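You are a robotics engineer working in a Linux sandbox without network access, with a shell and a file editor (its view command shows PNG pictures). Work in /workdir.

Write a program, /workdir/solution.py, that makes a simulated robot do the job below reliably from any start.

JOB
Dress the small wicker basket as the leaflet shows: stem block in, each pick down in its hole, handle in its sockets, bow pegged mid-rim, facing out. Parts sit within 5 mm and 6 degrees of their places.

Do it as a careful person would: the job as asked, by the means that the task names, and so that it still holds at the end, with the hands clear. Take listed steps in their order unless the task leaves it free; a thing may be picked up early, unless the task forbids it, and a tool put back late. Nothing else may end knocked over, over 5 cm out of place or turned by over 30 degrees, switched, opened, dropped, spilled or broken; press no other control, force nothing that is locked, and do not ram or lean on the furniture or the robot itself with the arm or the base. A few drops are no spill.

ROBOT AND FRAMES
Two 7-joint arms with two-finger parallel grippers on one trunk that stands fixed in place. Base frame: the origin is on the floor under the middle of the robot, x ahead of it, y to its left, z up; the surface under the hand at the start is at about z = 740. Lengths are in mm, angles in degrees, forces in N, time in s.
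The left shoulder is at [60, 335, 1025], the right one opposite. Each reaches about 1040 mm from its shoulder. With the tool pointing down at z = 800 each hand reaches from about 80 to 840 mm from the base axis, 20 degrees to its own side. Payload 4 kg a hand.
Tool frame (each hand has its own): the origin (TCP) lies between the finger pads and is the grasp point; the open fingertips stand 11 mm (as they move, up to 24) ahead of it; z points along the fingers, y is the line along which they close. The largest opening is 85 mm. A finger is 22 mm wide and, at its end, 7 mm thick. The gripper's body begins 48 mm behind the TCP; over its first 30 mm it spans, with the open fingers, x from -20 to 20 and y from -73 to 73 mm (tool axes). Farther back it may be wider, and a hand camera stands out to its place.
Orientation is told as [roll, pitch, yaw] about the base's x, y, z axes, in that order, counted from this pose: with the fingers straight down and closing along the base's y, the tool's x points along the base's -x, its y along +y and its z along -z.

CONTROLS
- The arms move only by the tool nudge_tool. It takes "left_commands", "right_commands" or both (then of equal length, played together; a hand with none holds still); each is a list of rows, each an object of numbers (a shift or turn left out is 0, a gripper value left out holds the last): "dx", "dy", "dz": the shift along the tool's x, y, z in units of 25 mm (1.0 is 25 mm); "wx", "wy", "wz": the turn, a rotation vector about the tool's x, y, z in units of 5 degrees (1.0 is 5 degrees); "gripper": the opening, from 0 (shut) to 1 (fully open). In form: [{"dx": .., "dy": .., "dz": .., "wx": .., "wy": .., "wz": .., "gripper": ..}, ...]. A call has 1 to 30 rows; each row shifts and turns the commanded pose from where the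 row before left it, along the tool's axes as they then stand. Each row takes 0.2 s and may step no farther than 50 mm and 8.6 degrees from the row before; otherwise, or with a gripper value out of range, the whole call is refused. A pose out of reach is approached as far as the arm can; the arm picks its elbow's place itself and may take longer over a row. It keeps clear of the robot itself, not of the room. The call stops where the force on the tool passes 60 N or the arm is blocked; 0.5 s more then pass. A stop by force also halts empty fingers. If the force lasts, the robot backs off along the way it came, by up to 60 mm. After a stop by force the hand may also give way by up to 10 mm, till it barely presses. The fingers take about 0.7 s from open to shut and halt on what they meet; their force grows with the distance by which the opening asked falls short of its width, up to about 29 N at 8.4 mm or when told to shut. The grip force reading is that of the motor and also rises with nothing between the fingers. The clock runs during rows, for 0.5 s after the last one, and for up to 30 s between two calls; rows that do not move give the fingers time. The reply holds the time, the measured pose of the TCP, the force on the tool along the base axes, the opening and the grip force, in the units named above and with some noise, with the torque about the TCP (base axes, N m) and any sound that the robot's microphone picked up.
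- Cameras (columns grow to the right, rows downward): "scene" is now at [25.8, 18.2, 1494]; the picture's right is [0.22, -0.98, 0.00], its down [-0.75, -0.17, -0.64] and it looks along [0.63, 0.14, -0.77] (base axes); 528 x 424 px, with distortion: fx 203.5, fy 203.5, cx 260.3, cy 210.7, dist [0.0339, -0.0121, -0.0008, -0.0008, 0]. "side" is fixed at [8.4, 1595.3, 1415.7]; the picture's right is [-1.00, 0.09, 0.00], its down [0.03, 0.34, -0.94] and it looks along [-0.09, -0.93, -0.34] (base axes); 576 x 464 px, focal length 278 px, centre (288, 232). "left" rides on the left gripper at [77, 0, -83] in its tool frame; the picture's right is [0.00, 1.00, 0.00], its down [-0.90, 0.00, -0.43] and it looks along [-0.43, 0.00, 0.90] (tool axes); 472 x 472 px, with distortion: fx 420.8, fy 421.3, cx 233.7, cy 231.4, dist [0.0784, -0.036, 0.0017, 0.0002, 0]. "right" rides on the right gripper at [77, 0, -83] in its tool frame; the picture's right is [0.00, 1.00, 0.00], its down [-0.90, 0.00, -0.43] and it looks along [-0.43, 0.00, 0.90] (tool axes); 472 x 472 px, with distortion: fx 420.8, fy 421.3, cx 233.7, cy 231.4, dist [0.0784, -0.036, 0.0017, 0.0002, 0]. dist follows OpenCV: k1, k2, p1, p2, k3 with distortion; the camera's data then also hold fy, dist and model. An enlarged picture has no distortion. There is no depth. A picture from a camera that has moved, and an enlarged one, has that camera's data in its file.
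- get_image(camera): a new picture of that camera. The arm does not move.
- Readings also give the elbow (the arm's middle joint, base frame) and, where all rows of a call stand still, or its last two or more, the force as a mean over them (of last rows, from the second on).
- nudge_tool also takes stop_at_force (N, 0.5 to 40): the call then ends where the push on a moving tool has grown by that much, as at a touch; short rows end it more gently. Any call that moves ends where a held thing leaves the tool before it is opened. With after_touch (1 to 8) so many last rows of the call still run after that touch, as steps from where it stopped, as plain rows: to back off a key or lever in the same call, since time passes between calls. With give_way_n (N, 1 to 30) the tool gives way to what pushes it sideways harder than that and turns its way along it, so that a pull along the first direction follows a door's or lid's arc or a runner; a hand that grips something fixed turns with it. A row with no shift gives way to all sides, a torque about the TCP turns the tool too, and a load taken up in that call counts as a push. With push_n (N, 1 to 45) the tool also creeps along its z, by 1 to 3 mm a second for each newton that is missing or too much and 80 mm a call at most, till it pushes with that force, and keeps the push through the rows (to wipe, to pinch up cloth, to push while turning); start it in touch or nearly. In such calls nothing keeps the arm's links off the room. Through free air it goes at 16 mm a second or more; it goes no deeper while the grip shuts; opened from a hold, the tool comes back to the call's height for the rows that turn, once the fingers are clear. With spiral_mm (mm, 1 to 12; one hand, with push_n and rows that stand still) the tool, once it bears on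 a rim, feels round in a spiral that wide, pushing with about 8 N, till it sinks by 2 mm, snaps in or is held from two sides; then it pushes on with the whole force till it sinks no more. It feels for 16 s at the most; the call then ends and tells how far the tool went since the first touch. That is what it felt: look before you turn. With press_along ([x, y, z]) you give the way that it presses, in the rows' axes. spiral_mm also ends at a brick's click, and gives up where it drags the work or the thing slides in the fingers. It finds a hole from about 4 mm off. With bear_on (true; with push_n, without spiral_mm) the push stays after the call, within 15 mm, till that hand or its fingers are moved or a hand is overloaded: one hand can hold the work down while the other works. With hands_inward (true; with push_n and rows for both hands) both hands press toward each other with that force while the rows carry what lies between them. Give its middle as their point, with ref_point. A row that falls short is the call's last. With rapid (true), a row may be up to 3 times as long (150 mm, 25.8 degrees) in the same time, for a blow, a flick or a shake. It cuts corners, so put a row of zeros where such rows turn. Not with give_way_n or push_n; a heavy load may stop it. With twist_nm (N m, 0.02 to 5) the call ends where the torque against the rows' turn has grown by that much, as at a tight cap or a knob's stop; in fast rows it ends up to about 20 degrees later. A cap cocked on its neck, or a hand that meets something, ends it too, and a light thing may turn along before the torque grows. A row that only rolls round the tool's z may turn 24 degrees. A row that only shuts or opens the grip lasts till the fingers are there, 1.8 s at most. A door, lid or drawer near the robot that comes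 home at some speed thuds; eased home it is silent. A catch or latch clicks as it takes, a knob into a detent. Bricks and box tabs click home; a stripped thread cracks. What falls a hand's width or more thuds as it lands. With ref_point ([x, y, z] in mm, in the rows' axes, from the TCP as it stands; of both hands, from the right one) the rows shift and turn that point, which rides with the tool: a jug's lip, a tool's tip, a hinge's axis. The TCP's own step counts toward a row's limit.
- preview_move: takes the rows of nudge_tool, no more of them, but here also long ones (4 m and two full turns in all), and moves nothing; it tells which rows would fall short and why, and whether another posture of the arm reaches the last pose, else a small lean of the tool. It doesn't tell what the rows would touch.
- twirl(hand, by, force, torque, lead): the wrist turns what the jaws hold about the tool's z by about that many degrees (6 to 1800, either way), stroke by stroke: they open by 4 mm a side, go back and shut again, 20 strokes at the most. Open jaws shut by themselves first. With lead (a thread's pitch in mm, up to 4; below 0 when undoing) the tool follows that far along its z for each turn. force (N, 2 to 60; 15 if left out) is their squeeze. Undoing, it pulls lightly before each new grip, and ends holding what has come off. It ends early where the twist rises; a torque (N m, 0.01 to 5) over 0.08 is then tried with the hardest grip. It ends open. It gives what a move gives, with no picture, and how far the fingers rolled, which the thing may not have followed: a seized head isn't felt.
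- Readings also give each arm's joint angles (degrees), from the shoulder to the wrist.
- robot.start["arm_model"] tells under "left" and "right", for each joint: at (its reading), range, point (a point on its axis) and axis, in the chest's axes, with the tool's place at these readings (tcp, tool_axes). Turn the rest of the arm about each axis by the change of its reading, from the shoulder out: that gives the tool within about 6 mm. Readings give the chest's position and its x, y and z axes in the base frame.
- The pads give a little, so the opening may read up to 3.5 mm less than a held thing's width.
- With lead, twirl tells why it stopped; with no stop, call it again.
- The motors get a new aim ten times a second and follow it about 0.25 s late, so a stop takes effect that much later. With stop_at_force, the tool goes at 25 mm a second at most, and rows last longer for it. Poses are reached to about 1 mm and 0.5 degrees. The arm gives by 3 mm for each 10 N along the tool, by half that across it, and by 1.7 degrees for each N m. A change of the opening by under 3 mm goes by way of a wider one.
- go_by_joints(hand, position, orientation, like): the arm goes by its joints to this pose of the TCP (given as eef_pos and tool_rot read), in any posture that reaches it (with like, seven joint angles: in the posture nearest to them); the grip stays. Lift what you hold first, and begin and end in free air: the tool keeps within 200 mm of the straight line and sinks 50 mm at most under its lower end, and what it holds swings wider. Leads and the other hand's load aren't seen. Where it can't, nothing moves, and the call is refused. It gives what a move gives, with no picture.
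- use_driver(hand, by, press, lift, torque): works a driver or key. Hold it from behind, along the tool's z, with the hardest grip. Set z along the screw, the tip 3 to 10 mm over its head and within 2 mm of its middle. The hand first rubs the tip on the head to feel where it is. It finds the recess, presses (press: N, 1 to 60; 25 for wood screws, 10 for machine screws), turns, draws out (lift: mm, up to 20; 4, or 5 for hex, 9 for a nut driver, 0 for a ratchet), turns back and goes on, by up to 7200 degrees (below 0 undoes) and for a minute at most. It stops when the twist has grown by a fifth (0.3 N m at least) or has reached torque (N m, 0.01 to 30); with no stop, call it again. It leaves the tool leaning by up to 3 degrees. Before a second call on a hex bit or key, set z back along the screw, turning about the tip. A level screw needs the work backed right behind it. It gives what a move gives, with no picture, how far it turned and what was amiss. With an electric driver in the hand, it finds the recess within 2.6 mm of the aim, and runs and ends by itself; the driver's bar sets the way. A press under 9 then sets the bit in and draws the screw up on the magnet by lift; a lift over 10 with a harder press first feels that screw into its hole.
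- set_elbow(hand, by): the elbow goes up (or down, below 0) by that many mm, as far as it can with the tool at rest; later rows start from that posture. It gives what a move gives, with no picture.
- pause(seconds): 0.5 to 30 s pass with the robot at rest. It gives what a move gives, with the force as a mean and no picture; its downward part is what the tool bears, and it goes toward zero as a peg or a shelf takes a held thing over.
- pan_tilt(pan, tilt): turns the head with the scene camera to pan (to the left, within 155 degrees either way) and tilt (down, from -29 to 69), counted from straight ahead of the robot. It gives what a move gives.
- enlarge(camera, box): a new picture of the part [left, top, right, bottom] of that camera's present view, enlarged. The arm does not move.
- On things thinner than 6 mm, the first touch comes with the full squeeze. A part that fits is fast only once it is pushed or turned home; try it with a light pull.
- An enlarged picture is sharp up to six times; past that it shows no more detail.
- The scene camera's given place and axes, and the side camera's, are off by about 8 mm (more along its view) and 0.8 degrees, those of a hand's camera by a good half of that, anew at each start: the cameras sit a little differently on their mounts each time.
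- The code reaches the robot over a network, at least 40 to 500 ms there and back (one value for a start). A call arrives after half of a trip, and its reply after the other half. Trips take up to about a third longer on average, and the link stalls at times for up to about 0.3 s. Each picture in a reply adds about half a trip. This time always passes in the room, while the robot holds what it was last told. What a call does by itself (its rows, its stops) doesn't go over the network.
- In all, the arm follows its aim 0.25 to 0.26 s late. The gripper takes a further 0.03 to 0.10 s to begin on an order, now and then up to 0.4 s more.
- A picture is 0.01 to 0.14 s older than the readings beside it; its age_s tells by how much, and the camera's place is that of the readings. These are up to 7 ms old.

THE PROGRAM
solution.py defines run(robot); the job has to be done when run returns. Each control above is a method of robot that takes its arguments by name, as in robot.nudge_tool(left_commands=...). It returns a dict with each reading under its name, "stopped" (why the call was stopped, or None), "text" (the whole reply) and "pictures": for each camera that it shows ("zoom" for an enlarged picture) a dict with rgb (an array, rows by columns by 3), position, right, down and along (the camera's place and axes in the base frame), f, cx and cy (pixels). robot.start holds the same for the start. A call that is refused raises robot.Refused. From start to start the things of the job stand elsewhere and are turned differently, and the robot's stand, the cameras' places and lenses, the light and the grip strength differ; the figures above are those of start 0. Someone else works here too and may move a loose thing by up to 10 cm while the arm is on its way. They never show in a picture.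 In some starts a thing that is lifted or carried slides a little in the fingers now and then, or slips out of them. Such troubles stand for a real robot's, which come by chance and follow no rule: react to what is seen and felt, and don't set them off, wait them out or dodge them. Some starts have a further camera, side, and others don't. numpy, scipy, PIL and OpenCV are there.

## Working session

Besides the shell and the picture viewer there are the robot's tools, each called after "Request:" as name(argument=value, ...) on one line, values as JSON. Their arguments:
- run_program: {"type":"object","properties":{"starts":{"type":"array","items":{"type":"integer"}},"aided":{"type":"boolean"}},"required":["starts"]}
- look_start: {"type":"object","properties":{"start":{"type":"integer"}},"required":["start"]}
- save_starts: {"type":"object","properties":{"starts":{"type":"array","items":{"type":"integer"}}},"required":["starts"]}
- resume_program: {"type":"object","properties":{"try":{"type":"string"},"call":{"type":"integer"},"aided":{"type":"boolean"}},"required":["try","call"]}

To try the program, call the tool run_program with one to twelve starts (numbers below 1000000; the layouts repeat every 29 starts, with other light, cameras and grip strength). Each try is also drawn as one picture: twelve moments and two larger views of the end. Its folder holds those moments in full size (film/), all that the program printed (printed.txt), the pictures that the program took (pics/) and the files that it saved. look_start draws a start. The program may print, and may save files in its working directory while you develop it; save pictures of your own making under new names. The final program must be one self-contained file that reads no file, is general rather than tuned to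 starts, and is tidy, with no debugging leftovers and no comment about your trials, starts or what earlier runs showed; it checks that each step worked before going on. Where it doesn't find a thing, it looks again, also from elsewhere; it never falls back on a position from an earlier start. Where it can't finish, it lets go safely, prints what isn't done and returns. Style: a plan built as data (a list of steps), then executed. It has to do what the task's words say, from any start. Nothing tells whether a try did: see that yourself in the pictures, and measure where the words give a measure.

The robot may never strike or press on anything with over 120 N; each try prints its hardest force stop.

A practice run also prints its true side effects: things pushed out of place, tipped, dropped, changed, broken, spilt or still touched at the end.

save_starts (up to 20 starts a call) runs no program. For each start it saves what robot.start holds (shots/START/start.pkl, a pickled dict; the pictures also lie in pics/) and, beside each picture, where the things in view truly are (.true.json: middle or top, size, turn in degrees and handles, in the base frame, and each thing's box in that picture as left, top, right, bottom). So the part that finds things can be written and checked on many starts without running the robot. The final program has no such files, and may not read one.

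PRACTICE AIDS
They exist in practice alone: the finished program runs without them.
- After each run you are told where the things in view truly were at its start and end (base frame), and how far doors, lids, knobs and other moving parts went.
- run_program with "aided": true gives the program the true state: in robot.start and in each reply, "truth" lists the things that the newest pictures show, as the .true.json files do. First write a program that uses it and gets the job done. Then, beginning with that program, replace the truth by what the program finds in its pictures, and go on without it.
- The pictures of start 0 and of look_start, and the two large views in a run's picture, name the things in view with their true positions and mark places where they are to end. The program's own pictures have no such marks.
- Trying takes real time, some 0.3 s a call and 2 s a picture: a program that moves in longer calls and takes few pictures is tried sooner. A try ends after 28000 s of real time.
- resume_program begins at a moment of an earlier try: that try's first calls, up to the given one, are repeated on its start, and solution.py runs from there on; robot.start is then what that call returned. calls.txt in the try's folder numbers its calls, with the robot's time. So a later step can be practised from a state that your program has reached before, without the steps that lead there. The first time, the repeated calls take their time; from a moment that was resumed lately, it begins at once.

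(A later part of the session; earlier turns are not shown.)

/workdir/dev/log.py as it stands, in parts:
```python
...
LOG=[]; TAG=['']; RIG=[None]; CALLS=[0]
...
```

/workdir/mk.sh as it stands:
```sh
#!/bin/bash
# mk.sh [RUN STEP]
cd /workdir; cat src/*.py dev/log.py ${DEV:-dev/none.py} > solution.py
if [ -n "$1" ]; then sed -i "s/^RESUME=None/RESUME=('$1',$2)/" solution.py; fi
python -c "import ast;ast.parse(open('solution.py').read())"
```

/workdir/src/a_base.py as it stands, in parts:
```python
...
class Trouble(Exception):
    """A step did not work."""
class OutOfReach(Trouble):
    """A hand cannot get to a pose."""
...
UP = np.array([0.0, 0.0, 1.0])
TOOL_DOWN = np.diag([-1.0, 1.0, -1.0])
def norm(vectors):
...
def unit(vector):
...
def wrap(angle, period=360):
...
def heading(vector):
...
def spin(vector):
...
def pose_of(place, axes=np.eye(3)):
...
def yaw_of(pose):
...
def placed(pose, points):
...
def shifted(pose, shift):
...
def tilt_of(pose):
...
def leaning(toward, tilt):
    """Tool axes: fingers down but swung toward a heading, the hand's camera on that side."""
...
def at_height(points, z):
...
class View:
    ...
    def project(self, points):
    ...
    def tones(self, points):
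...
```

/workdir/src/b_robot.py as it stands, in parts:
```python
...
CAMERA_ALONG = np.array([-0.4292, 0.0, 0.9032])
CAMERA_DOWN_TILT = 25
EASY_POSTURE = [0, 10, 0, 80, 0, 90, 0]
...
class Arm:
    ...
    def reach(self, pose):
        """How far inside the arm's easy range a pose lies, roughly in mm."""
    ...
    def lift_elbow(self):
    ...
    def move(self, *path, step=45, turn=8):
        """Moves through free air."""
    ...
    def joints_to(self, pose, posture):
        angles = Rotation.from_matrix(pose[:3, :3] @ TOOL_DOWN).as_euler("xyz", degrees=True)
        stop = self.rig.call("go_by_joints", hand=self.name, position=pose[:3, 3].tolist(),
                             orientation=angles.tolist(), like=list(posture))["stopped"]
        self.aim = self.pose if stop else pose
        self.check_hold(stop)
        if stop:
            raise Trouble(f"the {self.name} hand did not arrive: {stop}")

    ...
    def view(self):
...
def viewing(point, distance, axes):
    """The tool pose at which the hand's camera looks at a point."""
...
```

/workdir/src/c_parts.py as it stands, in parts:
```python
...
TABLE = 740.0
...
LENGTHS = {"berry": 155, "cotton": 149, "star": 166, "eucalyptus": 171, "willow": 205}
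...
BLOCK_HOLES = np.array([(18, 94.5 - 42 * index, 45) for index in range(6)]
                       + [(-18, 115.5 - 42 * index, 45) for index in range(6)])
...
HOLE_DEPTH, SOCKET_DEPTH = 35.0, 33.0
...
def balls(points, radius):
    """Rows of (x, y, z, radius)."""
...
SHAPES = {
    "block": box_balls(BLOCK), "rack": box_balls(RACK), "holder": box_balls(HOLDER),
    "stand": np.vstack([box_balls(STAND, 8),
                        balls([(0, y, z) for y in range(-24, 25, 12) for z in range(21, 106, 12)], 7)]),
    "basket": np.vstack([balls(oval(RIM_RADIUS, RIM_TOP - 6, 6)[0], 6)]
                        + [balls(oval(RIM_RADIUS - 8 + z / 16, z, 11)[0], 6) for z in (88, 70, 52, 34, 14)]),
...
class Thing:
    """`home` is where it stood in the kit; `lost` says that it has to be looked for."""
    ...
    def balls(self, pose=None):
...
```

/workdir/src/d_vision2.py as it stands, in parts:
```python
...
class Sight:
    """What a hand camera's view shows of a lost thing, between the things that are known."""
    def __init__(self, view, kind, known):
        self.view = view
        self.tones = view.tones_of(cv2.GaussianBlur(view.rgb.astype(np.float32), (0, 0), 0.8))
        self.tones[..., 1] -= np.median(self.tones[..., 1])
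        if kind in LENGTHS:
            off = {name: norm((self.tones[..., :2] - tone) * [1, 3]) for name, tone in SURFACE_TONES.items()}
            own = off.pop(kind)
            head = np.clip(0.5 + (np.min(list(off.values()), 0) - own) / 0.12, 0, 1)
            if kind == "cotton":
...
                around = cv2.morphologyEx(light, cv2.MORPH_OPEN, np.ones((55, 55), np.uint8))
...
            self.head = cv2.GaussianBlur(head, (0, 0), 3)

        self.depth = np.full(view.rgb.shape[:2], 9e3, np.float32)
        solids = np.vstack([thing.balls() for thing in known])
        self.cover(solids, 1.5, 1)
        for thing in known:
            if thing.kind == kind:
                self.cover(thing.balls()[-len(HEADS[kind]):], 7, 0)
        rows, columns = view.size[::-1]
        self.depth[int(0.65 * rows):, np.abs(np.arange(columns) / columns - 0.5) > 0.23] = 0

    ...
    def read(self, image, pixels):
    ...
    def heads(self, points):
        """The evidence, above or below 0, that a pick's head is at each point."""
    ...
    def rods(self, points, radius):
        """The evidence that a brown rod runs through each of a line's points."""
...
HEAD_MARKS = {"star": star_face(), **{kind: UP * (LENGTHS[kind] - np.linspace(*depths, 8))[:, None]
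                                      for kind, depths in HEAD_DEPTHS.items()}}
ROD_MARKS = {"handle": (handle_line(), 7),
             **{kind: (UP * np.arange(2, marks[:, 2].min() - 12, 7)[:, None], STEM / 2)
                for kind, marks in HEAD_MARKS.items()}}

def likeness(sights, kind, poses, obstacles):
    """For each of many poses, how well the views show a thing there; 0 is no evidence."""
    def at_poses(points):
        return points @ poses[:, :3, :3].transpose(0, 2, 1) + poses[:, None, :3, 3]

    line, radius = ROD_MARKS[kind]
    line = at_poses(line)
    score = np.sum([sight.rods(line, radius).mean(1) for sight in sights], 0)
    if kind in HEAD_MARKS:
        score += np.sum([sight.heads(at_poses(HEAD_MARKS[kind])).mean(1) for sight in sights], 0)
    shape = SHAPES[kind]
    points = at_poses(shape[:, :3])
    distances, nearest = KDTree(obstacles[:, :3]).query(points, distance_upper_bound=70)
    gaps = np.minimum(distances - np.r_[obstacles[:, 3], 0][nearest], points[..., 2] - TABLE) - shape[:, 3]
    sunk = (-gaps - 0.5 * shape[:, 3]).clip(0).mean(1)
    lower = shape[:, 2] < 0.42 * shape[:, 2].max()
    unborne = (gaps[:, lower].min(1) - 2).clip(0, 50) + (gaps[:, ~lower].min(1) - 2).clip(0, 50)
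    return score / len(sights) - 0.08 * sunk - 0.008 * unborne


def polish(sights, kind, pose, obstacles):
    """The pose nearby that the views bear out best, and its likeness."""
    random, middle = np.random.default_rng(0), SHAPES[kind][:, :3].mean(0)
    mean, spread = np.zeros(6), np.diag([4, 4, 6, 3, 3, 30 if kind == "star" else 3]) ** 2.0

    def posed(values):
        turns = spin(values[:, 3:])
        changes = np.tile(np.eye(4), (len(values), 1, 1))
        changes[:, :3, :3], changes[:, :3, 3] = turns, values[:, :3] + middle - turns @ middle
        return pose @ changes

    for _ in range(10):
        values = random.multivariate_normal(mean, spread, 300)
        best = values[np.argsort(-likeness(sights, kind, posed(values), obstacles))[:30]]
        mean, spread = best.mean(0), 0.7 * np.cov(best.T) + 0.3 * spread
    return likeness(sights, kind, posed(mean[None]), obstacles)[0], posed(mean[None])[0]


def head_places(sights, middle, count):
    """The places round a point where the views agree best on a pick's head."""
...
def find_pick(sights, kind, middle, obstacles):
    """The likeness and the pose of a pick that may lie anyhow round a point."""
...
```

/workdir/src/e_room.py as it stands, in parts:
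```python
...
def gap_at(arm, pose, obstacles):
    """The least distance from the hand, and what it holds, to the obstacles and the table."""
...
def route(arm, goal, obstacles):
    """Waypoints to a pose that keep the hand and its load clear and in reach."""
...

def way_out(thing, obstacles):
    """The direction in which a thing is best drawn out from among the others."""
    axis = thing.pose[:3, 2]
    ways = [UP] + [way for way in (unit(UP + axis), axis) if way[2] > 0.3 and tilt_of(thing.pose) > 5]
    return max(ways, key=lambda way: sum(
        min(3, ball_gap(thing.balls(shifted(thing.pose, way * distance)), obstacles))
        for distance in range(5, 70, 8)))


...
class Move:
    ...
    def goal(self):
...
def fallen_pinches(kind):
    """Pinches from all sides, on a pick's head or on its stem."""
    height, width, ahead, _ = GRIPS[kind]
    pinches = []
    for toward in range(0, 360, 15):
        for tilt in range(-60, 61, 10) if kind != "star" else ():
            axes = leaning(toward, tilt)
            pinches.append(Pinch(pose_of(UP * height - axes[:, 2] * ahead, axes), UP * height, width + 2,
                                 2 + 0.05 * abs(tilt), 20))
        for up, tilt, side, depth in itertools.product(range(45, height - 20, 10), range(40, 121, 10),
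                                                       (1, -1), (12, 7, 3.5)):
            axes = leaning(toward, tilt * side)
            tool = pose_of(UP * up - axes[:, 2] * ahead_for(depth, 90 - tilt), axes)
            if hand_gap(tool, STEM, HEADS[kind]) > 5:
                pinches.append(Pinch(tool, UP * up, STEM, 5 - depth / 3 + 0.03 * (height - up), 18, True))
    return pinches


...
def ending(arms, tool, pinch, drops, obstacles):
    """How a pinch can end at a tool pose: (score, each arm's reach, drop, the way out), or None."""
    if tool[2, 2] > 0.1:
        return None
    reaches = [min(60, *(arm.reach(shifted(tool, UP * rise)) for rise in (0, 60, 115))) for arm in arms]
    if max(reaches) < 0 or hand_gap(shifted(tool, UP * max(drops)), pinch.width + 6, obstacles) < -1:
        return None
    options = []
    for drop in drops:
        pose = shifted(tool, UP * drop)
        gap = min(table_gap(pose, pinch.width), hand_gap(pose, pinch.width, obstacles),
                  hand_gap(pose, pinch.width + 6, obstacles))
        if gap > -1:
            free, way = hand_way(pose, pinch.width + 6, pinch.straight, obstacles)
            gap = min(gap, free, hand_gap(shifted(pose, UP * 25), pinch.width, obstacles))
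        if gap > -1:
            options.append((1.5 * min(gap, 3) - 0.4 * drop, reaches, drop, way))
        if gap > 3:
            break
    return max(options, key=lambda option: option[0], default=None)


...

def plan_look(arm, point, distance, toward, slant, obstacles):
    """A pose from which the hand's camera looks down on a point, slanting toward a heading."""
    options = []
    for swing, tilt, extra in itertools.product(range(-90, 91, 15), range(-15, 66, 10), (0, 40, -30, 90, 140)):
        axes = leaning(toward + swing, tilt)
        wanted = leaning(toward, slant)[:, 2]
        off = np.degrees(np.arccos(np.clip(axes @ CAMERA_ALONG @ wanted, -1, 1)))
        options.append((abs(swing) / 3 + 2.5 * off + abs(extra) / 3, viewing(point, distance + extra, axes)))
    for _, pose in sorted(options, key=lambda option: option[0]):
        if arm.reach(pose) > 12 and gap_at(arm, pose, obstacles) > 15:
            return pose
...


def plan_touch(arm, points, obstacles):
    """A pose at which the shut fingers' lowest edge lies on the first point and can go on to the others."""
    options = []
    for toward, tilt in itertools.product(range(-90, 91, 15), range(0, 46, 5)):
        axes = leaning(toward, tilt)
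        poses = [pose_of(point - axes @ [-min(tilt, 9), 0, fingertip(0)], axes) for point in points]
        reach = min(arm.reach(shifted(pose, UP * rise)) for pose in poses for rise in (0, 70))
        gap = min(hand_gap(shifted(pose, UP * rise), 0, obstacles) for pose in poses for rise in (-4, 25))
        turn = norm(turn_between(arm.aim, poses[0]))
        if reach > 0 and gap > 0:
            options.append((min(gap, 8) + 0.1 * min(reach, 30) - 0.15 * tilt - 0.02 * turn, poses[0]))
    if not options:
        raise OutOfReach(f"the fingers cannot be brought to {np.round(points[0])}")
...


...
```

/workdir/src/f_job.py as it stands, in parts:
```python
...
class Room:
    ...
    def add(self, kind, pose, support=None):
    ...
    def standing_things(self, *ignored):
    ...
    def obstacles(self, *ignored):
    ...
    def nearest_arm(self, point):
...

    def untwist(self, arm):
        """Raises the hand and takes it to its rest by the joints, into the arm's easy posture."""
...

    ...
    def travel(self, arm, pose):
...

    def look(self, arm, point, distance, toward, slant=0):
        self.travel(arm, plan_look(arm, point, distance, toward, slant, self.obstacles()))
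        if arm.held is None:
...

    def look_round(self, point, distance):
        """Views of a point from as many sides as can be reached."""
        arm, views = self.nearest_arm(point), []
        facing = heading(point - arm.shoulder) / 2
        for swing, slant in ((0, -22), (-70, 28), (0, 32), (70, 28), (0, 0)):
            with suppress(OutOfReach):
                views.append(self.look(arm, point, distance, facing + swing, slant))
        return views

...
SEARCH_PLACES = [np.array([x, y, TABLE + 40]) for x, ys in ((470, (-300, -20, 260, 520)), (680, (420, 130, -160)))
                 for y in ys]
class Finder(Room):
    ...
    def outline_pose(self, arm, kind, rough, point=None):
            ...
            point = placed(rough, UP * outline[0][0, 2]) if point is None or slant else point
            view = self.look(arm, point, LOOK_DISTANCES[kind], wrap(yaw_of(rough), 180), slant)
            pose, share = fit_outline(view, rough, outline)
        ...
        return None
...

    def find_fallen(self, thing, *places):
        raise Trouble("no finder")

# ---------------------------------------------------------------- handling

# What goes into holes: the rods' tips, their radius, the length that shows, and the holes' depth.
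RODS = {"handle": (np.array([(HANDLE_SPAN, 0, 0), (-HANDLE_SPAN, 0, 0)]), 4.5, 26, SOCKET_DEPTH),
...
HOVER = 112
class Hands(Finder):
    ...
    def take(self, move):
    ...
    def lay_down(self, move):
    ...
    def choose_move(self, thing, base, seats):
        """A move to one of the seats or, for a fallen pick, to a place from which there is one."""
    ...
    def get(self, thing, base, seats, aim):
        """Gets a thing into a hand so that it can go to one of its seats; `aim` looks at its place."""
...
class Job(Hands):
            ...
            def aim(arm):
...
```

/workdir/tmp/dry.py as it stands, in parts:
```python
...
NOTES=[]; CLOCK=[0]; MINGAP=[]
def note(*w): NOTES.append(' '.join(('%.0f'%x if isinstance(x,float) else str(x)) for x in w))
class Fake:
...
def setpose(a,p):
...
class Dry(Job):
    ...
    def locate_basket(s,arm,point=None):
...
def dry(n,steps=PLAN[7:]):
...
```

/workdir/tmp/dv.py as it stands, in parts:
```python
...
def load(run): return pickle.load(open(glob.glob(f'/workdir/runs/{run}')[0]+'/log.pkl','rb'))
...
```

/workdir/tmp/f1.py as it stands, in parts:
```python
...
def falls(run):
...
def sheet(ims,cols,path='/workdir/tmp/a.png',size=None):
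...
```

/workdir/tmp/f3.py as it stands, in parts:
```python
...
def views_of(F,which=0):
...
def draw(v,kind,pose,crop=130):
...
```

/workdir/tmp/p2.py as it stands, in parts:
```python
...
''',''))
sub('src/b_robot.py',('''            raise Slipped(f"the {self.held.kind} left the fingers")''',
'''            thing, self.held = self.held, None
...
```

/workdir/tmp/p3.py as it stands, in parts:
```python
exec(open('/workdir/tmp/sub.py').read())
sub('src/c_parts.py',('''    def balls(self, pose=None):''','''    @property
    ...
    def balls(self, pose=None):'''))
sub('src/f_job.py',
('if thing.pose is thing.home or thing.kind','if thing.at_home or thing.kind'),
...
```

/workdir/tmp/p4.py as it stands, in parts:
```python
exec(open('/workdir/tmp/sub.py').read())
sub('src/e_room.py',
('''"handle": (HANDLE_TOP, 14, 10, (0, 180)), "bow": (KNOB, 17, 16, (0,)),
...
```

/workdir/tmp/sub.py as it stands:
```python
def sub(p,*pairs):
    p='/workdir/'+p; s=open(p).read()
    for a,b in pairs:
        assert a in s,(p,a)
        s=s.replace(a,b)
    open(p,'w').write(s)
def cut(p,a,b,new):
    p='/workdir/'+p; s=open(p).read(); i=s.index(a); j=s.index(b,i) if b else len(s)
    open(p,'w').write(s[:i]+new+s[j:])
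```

View /workdir/tmp/a.png

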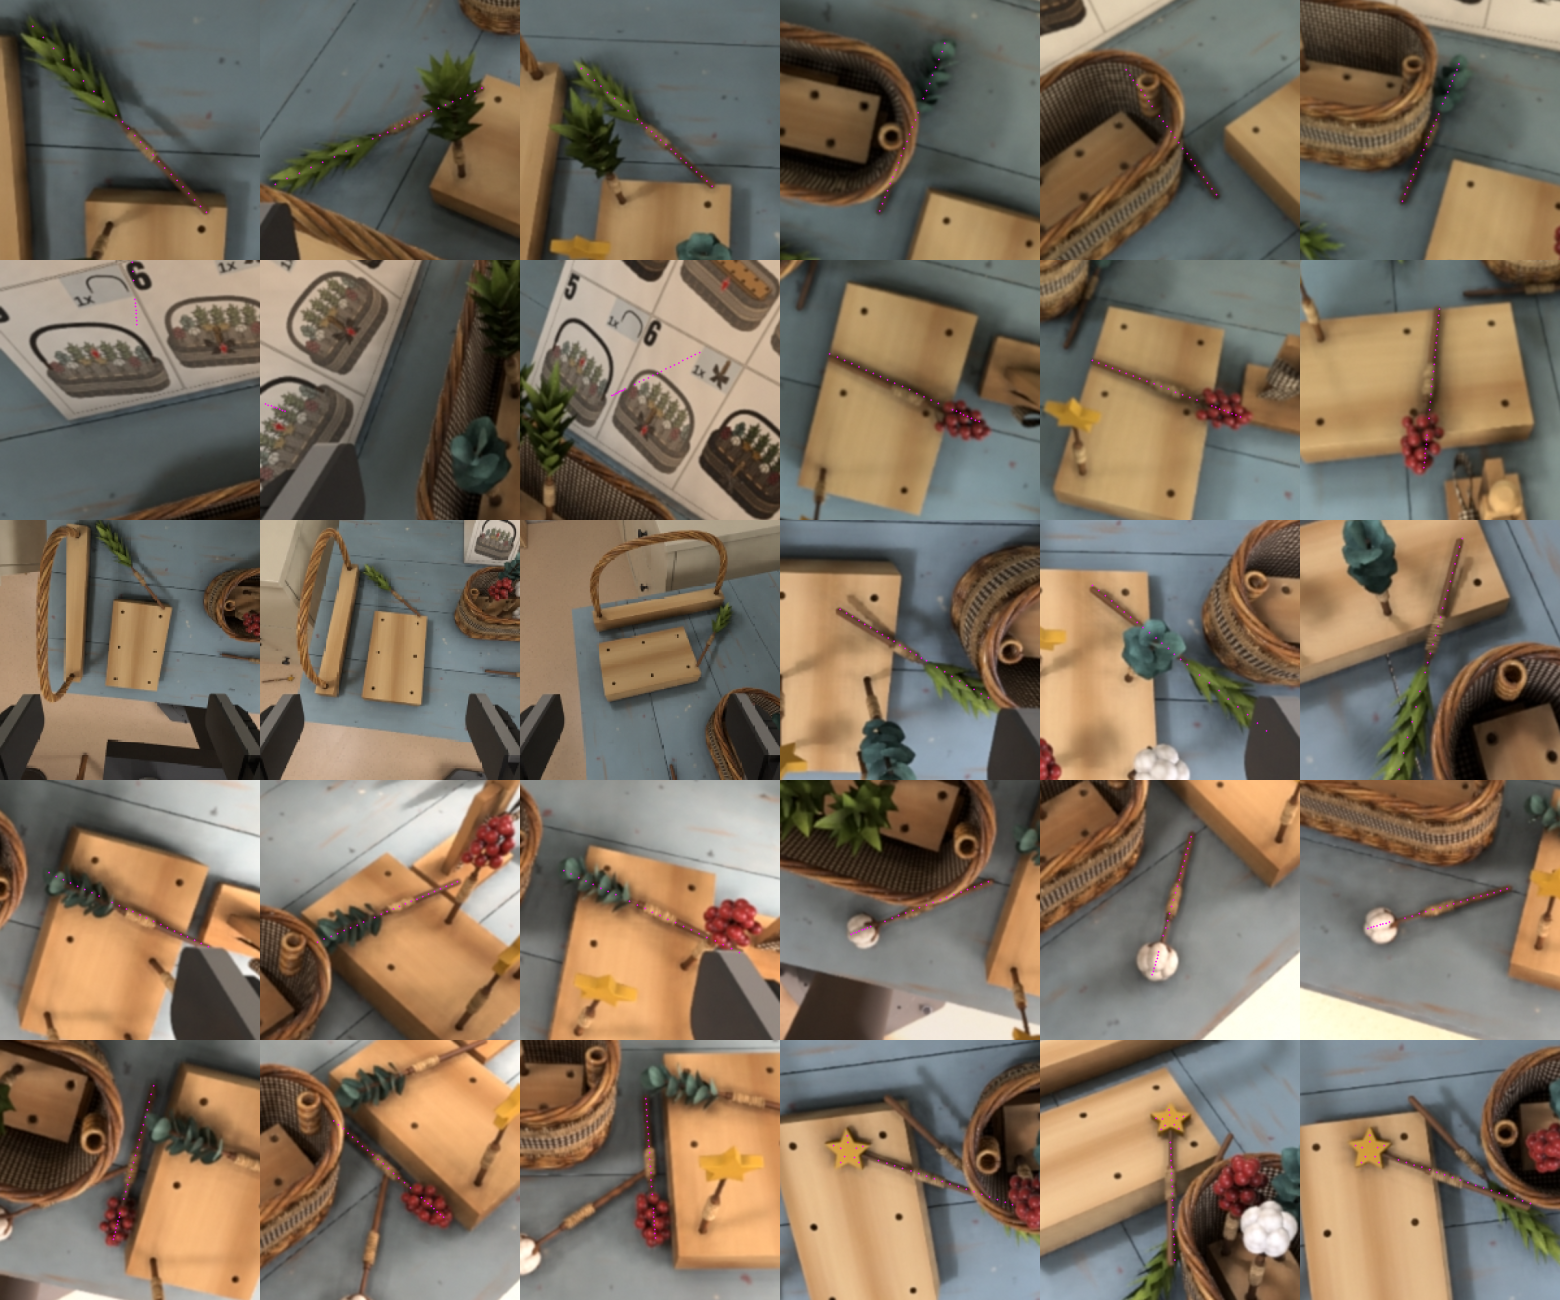

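```bash
cd /workdir && cat > tmp/p1.py <<'E'
exec(open('/workdir/tmp/sub.py').read())
cut('src/d_vision2.py','                light = self.tones[..., 2]','            self.head =','''                light = cv2.dilate(self.tones[..., 2], np.ones((5, 5), np.uint8))
                paper = cv2.blur(head * (light > np.median(light) - 0.2), (95, 95))
                around = cv2.morphologyEx(light, cv2.MORPH_OPEN, np.ones((55, 55), np.uint8))
                head *= np.clip((light - around - 0.1) / 0.2, 0, 1) * np.clip((0.32 - paper) / 0.1, 0, 1)
''')
E
python tmp/p1.py; cat > tmp/f4.py <<'E'
exec(open('/workdir/tmp/f3.py').read().split("if __name__=='__main__':\n  ims")[0])
F=list(falls('026_start0'))[2]
known=[Thing(k,p,p) for k,p in F['things']]; obs=np.vstack([t.balls() for t in known]); kind=F['kind']
V=views_of(F,0)+views_of(F,1); S=[Sight(v,kind,known) for v in V]
print(list(head_places(S,placed(F['last'],UP*60),6)))
sc,pose=find_pick(S,kind,placed(F['last'],UP*60),obs); print(sc,placed(pose,UP*75),tilt_of(pose),F['truth'][0]['centre'])
ims=[]
for s in S[:8]:
    o=u8(s.head,0,1); o[...,2]=np.where(s.depth<s.read(s.depth,s.view.project(np.array([600,100,700.])))*0+ (np.array([592,124,796.])-s.view.place)@s.view.axes[:,2],120,o[...,2])
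    ims+=[draw(s.view,kind,pose,150),o]
sheet(ims,4,size=(330,330))
E
python tmp/f4.py;  python tmp/f3.py 026_start0 026_start9 | grep cotton; python tmp/f4.py >/dev/null
```

```text
[array([599.66, 183.37, 814.  ]), array([611.66, 195.37, 790.  ]), array([ 515.66, -206.63,  850.  ]), array([ 515.66, -176.63,  862.  ]), array([ 521.66, -152.63,  886.  ]), array([ 521.66, -116.63,  904.  ])]
0.5145575689974943 [593.47 126.77 799.08] 69.72875275344525 [592.0, 124.0, 796.0]
026_start0 cotton 4 score 0.55 (array([0.4 , 1.18, 5.25]), 69, 79, 90, -105.0) 3.8s
026_start0 cotton 5 score 0.53 (array([1.74, 2.92, 1.98]), 71, 79, 87, -105.0) 3.4s
026_start9 cotton 5 score 0.98 (array([-2.3 ,  1.01, -0.47]), 84, 85, 125, -54.0) 4.8s
026_start9 cotton 5 score 0.93 (array([-2.03,  1.07,  1.02]), 83, 85, 125, -54.0) 4.5s
```

View /workdir/tmp/a.png

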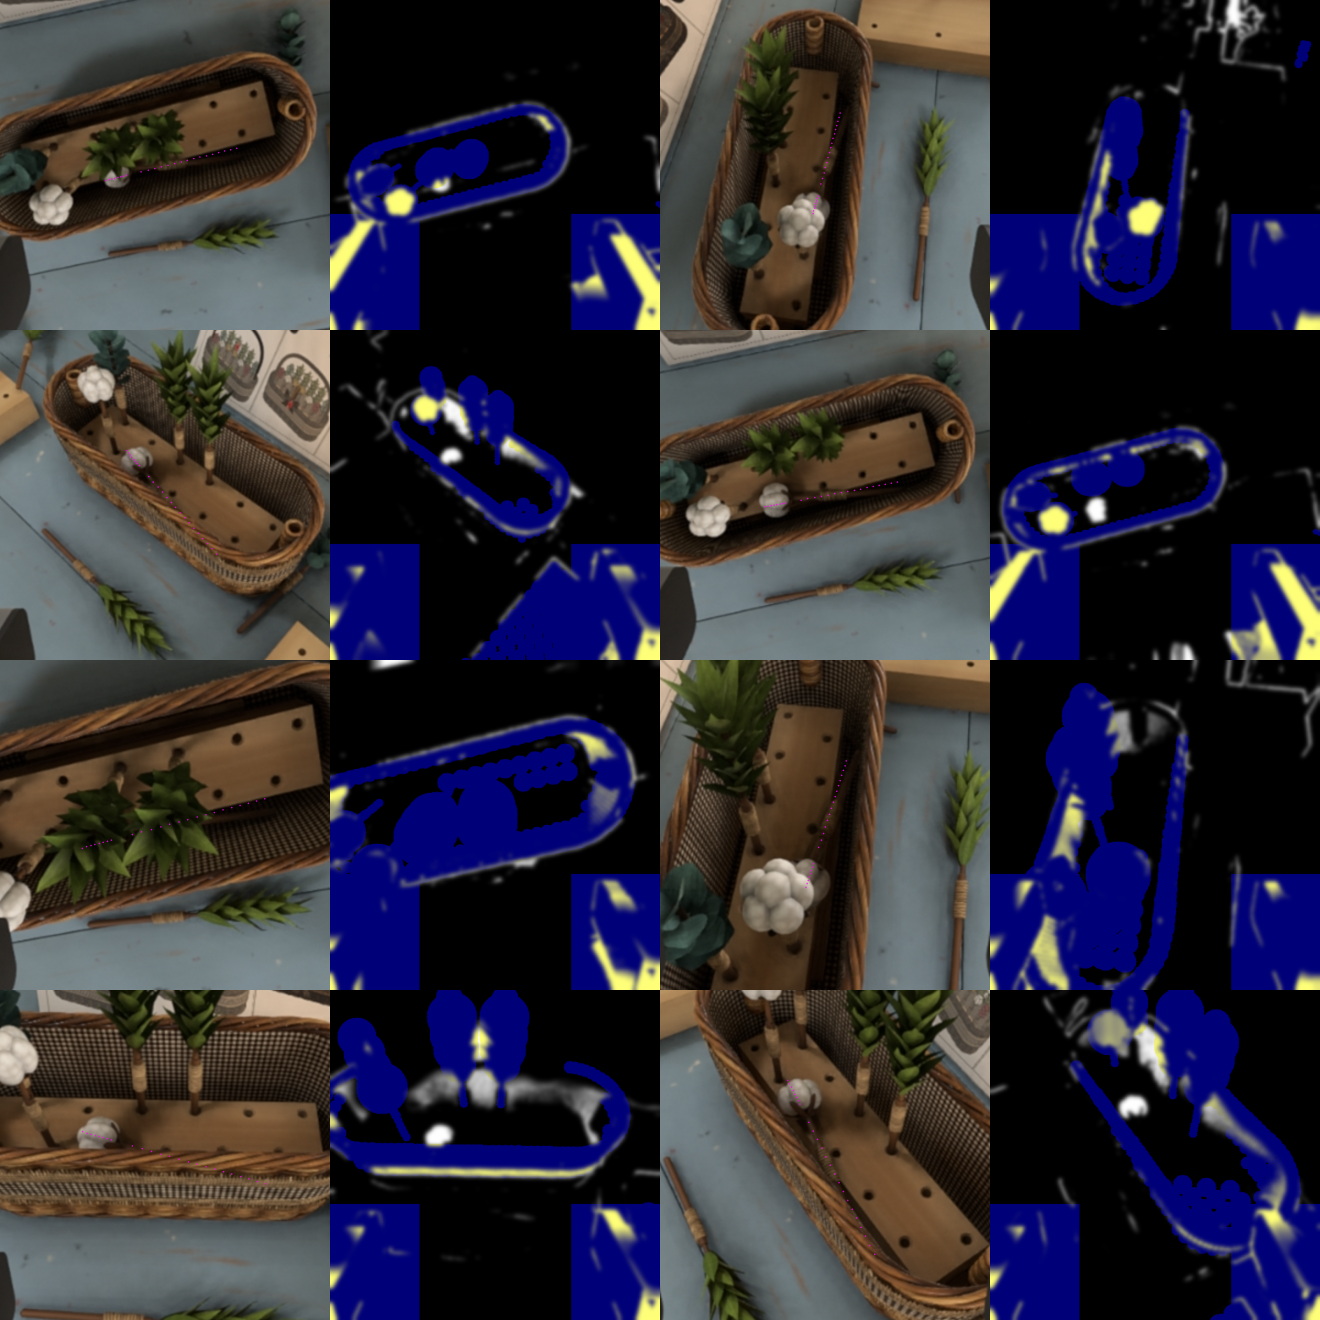

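```bash
cd /workdir && cat > tmp/p1.py <<'E'
exec(open('/workdir/tmp/sub.py').read())
cut('src/d_vision2.py','def likeness','def polish','''def at_poses(poses, points):
    return points @ poses[:, :3, :3].transpose(0, 2, 1) + poses[:, None, :3, 3]


def evidence(sights, kind, poses):
    """For each of many poses, how well the views show a thing there; 0 is no evidence."""
    line, radius = ROD_MARKS[kind]
    scores = [sight.rods(at_poses(poses, line), radius).mean(1) for sight in sights]
    if kind in HEAD_MARKS:
        scores += [sight.heads(at_poses(poses, HEAD_MARKS[kind])).mean(1) for sight in sights]
    return np.sum(scores, 0) / len(sights)


def likeness(sights, kind, poses, obstacles):
    """The evidence for poses, less what tells against a thing's lying so: it would sink in or float."""
    shape = SHAPES[kind]
    points = at_poses(poses, shape[:, :3])
    distances, nearest = KDTree(obstacles[:, :3]).query(points, distance_upper_bound=70)
    gaps = np.minimum(distances - np.r_[obstacles[:, 3], 0][nearest], points[..., 2] - TABLE) - shape[:, 3]
    sunk = (-gaps - 0.5 * shape[:, 3]).clip(0).mean(1)
    lower = shape[:, 2] < 0.42 * shape[:, 2].max()
    afloat = (gaps[:, lower].min(1) - 2).clip(0, 50) + (gaps[:, ~lower].min(1) - 2).clip(0, 50)
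    return evidence(sights, kind, poses) - 0.08 * sunk - 0.008 * afloat


''')
cut('src/e_room.py','def plan_look','def plan_touch','''def plan_look(arm, point, distance, toward, lean, obstacles):
    """A pose from which the hand's camera looks at a point: straight down, turned by the vector `lean`."""
    wanted, options = spin(lean) @ -UP, []
    for share, swing, tip in itertools.product((1, 0.7, 0.4, 0) if any(lean) else (0,),
                                               range(-90, 91, 15), range(-40, 41, 10)):
        axes = spin(np.multiply(lean, share)) @ leaning(toward + swing, CAMERA_DOWN_TILT + tip)
        off = np.degrees(np.arccos(np.clip(axes @ CAMERA_ALONG @ wanted, -1, 1)))
        options += [(abs(swing) / 3 + 2.5 * off + abs(extra) / 3, axes, extra) for extra in (0, 40, -30, 90, 140)]
    for _, axes, extra in sorted(options, key=lambda option: option[0]):
        pose = viewing(point, distance + extra, axes)
        if arm.reach(pose) > 20 and gap_at(arm, pose, obstacles) > 15:
            return pose
    raise OutOfReach(f"the {arm.name} camera cannot be brought over {np.round(point)}")


''')
sub('src/f_job.py',
('def look(self, arm, point, distance, toward, slant=0):','def look(self, arm, point, distance, toward, lean=(0, 0, 0)):'),
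('plan_look(arm, point, distance, toward, slant, self','plan_look(arm, point, distance, toward, lean, self'),
('''        facing = heading(point - arm.shoulder) / 2
        for swing, slant in ((0, -22), (-70, 28), (0, 32), (70, 28), (0, 0)):
            with suppress(OutOfReach):
                views.append(self.look(arm, point, distance, facing + swing, slant))
''','''        for lean in ((0, 0, 0), (26, 0, 0), (0, 22, 0), (-26, 0, 0), (0, -26, 0)):
            with suppress(OutOfReach):
                views.append(self.look(arm, point, distance, heading(point - arm.shoulder) / 2, lean))
'''),
('wrap(yaw_of(rough), 180), slant)','wrap(yaw_of(rough), 180), (0, -slant, 0))'))
cut('src/f_job.py','    def find_fallen','\n\n# ---------------------------------------------------------------- handling','''    def likeliest(self, thing, views, middle, places):
        """The likeness, pose and support of a lost thing, be it in one of the places or anywhere else."""
        sights = [Sight(view, thing.kind, self.standing_things()) for view in views]
        options = [(*find_pick(sights, thing.kind, middle, self.obstacles()), None)]
        for pose, base in [(thing.home, None)] + [(base.pose @ seat, base) for base, seat in places]:
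            options.append((1.25 * evidence(sights, thing.kind, pose[None])[0], pose, base))
        note("likeness", np.array([option[0] for option in options]) * 10)
        return max(options, key=lambda option: option[0])

    def find_fallen(self, thing, *places):
        """Looks for a lost thing: round where it was last, then all over the table.

        It may have come to stand in one of the places, each a base and a seat on it.
        """
        middle = SHAPES[thing.kind][:, :3].mean(0)
        last = at_height(placed(thing.pose, middle), TABLE + 50)
        self.locate_basket(self.nearest_arm(last))
        for point in [last] + sorted(SEARCH_PLACES, key=lambda place: norm(place - last)):
            views = self.look_round(point, 470)
            score, pose, _ = self.likeliest(thing, views, point, places)
            if score < 0.3:
                continue
            point = placed(pose, middle)
            score, pose, base = self.likeliest(thing, views + self.look_round(point, 340), point, places)
            note("found", thing.kind, score, pose is not None and (placed(pose, middle), tilt_of(pose), heading(pose[:3, 2]), pose[2, 0]))
            if score > 0.35:
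                thing.pose, thing.support, thing.lost = pose, base, False
                return
        raise Trouble(f"the {thing.kind} is not to be seen")
''')
E
python tmp/p1.py; cat > tmp/f5.py <<'E'
exec(open('/workdir/tmp/f3.py').read().split("if __name__=='__main__':\n  ims")[0])
exec(open('/workdir/tmp/dry.py').read().split("exec(open('/workdir/tmp/dv.py').read())")[1].split("class Back")[0])
def case(F):
    p=f"/workdir/tmp/cache_{F['run']}_{F['first']}.pkl"
    if not os.path.exists(p):
        known=[Thing(k,q,q) for k,q in F['things']]; obs=np.vstack([t.balls() for t in known])
        S=[Sight(v,F['kind'],known) for v in views_of(F,0)+views_of(F,1)]
        pickle.dump(find_pick(S,F['kind'],placed(F['last'],UP*60),obs),open(p,'wb'))
    return pickle.load(open(p,'rb'))
for run in sys.argv[1:]:
    for F,number in zip(falls(run),(1,5,10,11,8)):
        sc,pose=case(F)
        if pose is None: continue
        j=Job(Fake(0)); 
        for a in j.arms: setpose(a,a.rest)
        for k,q in F['things']: j.add(k,q)
        j.block,j.basket=[[t for t in j.things if t.kind==k][0] for k in ('block','basket')]
        th=j.add(F['kind'],np.eye(4)); th.pose=pose
        seat=pose_of(BLOCK_HOLES[number]-UP*HOLE_DEPTH); t=time.time(); out=[]
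        try:
            for _ in range(3):
                m=j.choose_move(th,j.block,[seat]); s,e=th.pose@m.pinch.tool,m.goal@m.pinch.tool
                out.append((m.arm.name,'seat' if m.base else 'table',m.pinch.point[2],'start tilt',round(180-tilt_of(s)),'end',round(180-tilt_of(e)),round(heading(e[:3,2])),'cam up',round(e[2,0],1),'drop',m.drop))
                NOTES.clear(); j.take(m)
                if m.base: j.travel(m.arm,shifted(m.goal@m.pinch.tool,UP*HOVER)); break
                j.lay_down(m); th.lost=False
        except Trouble as e: out.append(str(e))
        print(run,F['kind'],'%.2f'%sc,round(tilt_of(pose)),round(heading(pose[:3,2])),'x up %.2f'%pose[2,0],'%.0fs'%(time.time()-t),out,[n for n in NOTES if '!!' in n or 'loos' in n],flush=True)
E
python tmp/f5.py 026_start0 026_start9
```

```text
026_start0 willow 0.94 99 47 x up 0.99 5s [('left', 'seat', np.float64(95.0), 'start tilt', 14, 'end', 90, 18, 'cam up', np.float64(-1.0), 'drop', 24)] []
026_start0 eucalyptus 0.65 86 -5 x up 1.00 13s ['no way to take the eucalyptus and set it down'] []
026_start0 cotton 0.51 70 88 x up 0.94 32s ['no way to take the cotton and set it down'] []
026_start0 berry 0.80 88 -100 x up 1.00 3s [('left', 'seat', np.float64(138.0), 'start tilt', 63, 'end', 60, 33, 'cam up', np.float64(0.9), 'drop', 0)] []
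026_start9 willow 0.69 106 -125 x up 0.96 24s [('left', 'table', np.float64(85.0), 'start tilt', 40, 'end', 67, 55, 'cam up', np.float64(0.3), 'drop', 24), ('right', 'seat', np.float64(180.0), 'start tilt', 47, 'end', 40, 86, 'cam up', np.float64(0.6), 'drop', 0)] ['route loosened', 'route loosened', 'route loosened', '!!reach -71 left [ 387.29  -72.57 1130.  ]']
026_start9 eucalyptus 0.59 85 79 x up 1.00 1s [('left', 'seat', np.float64(75.0), 'start tilt', 25, 'end', 60, -4, 'cam up', np.float64(-0.9), 'drop', 18)] []
026_start9 cotton 0.95 83 125 x up 0.99 1s [('right', 'seat', np.float64(95.0), 'start tilt', 36, 'end', 60, -49, 'cam up', np.float64(0.9), 'drop', 0)] []
026_start9 berry 0.81 81 179 x up 0.99 47s [('right', 'seat', np.float64(85.0), 'start tilt', 50, 'end', 50, 101, 'cam up', np.float64(0.8), 'drop', 0), 'no free way for the right hand'] ['route loosened', 'route loosened', 'route loosened']
026_start9 star 0.81 93 63 x up 1.00 3s [('left', 'seat', np.float64(85.0), 'start tilt', 44, 'end', 50, 11, 'cam up', np.float64(-0.8), 'drop', 0)] []<string>:67: UserWarning: Gimbal lock detected. Setting third angle to zero since it is not possible to uniquely determine all angles.
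```

```bash
cd /workdir && cat > tmp/p1.py <<'E'
exec(open('/workdir/tmp/sub.py').read())
cut('src/f_job.py','    def untwist(self, arm):','    def look(self','''    def go(self, arm, pose):
        """Moves a hand along a free way or, failing that, high over everything by its joints."""
        path, step = None, 30 if arm.held else 45
        if not arm.twisted:
            with suppress(OutOfReach):
                path = route(arm, pose, self.obstacles())
        if path is None:
            note("by joints", arm.name, arm.read("joint angles"))
            with suppress(OutOfReach):
                arm.move(*route(arm, aloft(arm, arm.aim), self.obstacles()), step=step)
            if gap_at(arm, arm.aim, self.obstacles()) < 15:
                raise OutOfReach(f"the {arm.name} hand has no room to turn")
            arm.joints_to(aloft(arm, pose), EASY_POSTURE)
            path = route(arm, pose, self.obstacles())
        arm.move(*path, step=step)

    def park(self, arm):
        if norm(arm.aim[:3, 3] - arm.rest[:3, 3]) > 20 or arm.twisted:
            self.go(arm, arm.rest)
            arm.lift_elbow()

    def park_both(self):
        for arm in self.arms:
            self.park(arm)

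    def travel(self, arm, pose):
        for other in self.arms:
            if other is not arm:
                self.park(other)
        self.go(arm, pose)

''')
sub('src/e_room.py',('def way_out(','''def aloft(arm, pose):
    """The pose raised high over the things, and drawn in as far as the arm needs for that."""
    pose = shifted(pose, UP * max(0, (1190 if arm.held else 1130) - pose[2, 3]))
    inward = unit(at_height(arm.shoulder - pose[:3, 3], 0))
    return max((shifted(pose, inward * distance) for distance in (0, 40, -40, 80, -80, 130)),
               key=lambda option: min(arm.reach(option), 15))


def way_out('''),
('''        for up, tilt, side, depth in itertools.product(range(45, height - 20, 10), range(40, 121, 10),
                                                       (1, -1), (12, 7, 3.5)):''','''        for up, tilt, side, depth in itertools.product(range(15, height - 20, 10), range(40, 141, 10),
                                                       (1, -1), (12, 7, 3.5)):'''),
('''5 - depth / 3 + 0.03 * (height - up), 18, True))
''','''
                                     5 - depth / 3 + 0.03 * (height - up) + 0.03 * abs(tilt - 50), 18, True))
'''),('STEM, \n','STEM,\n'),
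('    if tool[2, 2] > 0.1:','    if tool[2, 2] > -0.3:'))
sub('src/b_robot.py',('''        angles = Rotation.from_matrix(pose[:3, :3] @ TOOL_DOWN)''','''        angles = Rotation.from_matrix(pose[:3, :3] @ TOOL_DOWN)'''))
E
python tmp/p1.py; python tmp/f5.py 026_start0 026_start9 2>&1 | sed 's/np.float64//g'
```

```text
026_start0 willow 0.94 99 47 x up 0.99 18s [('left', 'table', (75.0), 'start tilt', 14, 'end', 4, 135, 'cam up', (-0.1), 'drop', 0), ('right', 'seat', (85.0), 'start tilt', 26, 'end', 60, 3, 'cam up', (-0.9), 'drop', 0)] []
026_start0 eucalyptus 0.65 86 -5 x up 1.00 10s ['no way to take the eucalyptus and set it down'] []
026_start0 cotton 0.51 70 88 x up 0.94 33s ['no way to take the cotton and set it down'] []
026_start0 berry 0.80 88 -100 x up 1.00 5s [('left', 'seat', (138.0), 'start tilt', 63, 'end', 60, 33, 'cam up', (0.9), 'drop', 0)] []
026_start9 willow 0.69 106 -125 x up 0.96 31s [('left', 'table', (15.0), 'start tilt', 26, 'end', 61, 34, 'cam up', (-0.2), 'drop', 21), ('right', 'seat', (180.0), 'start tilt', 47, 'end', 40, 86, 'cam up', (0.6), 'drop', 0)] []
026_start9 eucalyptus 0.59 85 79 x up 1.00 2s [('left', 'seat', (75.0), 'start tilt', 25, 'end', 60, -4, 'cam up', (-0.9), 'drop', 18)] []
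026_start9 cotton 0.95 83 125 x up 0.99 0s [('right', 'seat', (95.0), 'start tilt', 36, 'end', 60, -49, 'cam up', (0.9), 'drop', 0)] []
026_start9 berry 0.81 81 179 x up 0.99 47s [('right', 'seat', (85.0), 'start tilt', 50, 'end', 50, 101, 'cam up', (0.8), 'drop', 0)] ['route loosened', 'route loosened', 'route loosened']
026_start9 star 0.81 93 63 x up 1.00 5s [('left', 'seat', (85.0), 'start tilt', 44, 'end', 50, 11, 'cam up', (-0.8), 'drop', 0)] []
```

```bash
cd /workdir && cat >> dev/log.py <<'E'

_ff=Finder.find_fallen; FALLS=[0]
def _find(self,thing,*places):
    a=len(LOG); last=thing.pose; FALLS[0]+=1
    known=[(t.kind,t.pose) for t in self.standing_things()]
    try: _ff(self,thing,*places)
    finally:
        name={'bow':'gingham'}.get(thing.kind,thing.kind)
        mids=[placed(p,SHAPES[k][:,:3].min(0)/2+SHAPES[k][:,:3].max(0)/2) for k,p in known if k==thing.kind]
        T=[t for e in LOG[a:] for t in e['truth'] or [] if name in t['name'] and all(norm(k-t['centre'])>9 for k in mids)][-1:]
        est=placed(thing.pose,UP*LENGTHS.get(thing.kind,0)/2)
        note('FALLEN',thing.kind,'from',last[:3,3],[(t['centre'],t['tilt'],t['yaw']) for t in T],'est',not thing.lost and (est,round(tilt_of(thing.pose))),'pics',a)
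        pickle.dump(dict(kind=thing.kind,last=last,truth=T,first=a,end=len(LOG),things=[(t.kind,t.pose) for t in self.standing_things(thing)]),open(f'fall{FALLS[0]:02}.pkl','wb'))
Finder.find_fallen=_find
E
python - <<'E'
exec(open('/workdir/tmp/sub.py').read())
sub('src/f_job.py',('''        middle = SHAPES[thing.kind][:, :3].mean(0)
        last =''','''        if thing.kind not in LENGTHS:
            self.look_round(at_height(thing.pose[:3, 3], TABLE + 50), 470)
            raise Trouble("no finder")
        middle = SHAPES[thing.kind][:, :3].mean(0)
        last ='''))
E
cat > tmp/lg.sh <<'E'
#!/bin/bash
# lg.sh RUN: only the unusual lines
for d in /workdir/runs/$1_*; do echo "## $d $(tail -1 $d/printed.txt | cut -c1-150)"; grep -E "TROUBLE|SLIP|FALLEN|CRASH|STOP|SOUND|END|by joints|loosened|hold \[|Traceback|Error" $d/out.txt | cut -c1-${2:-190} | uniq -f1 | head -${3:-30}; done
E
chmod +x tmp/lg.sh; ./mk.sh
```

```text
(no output)
```

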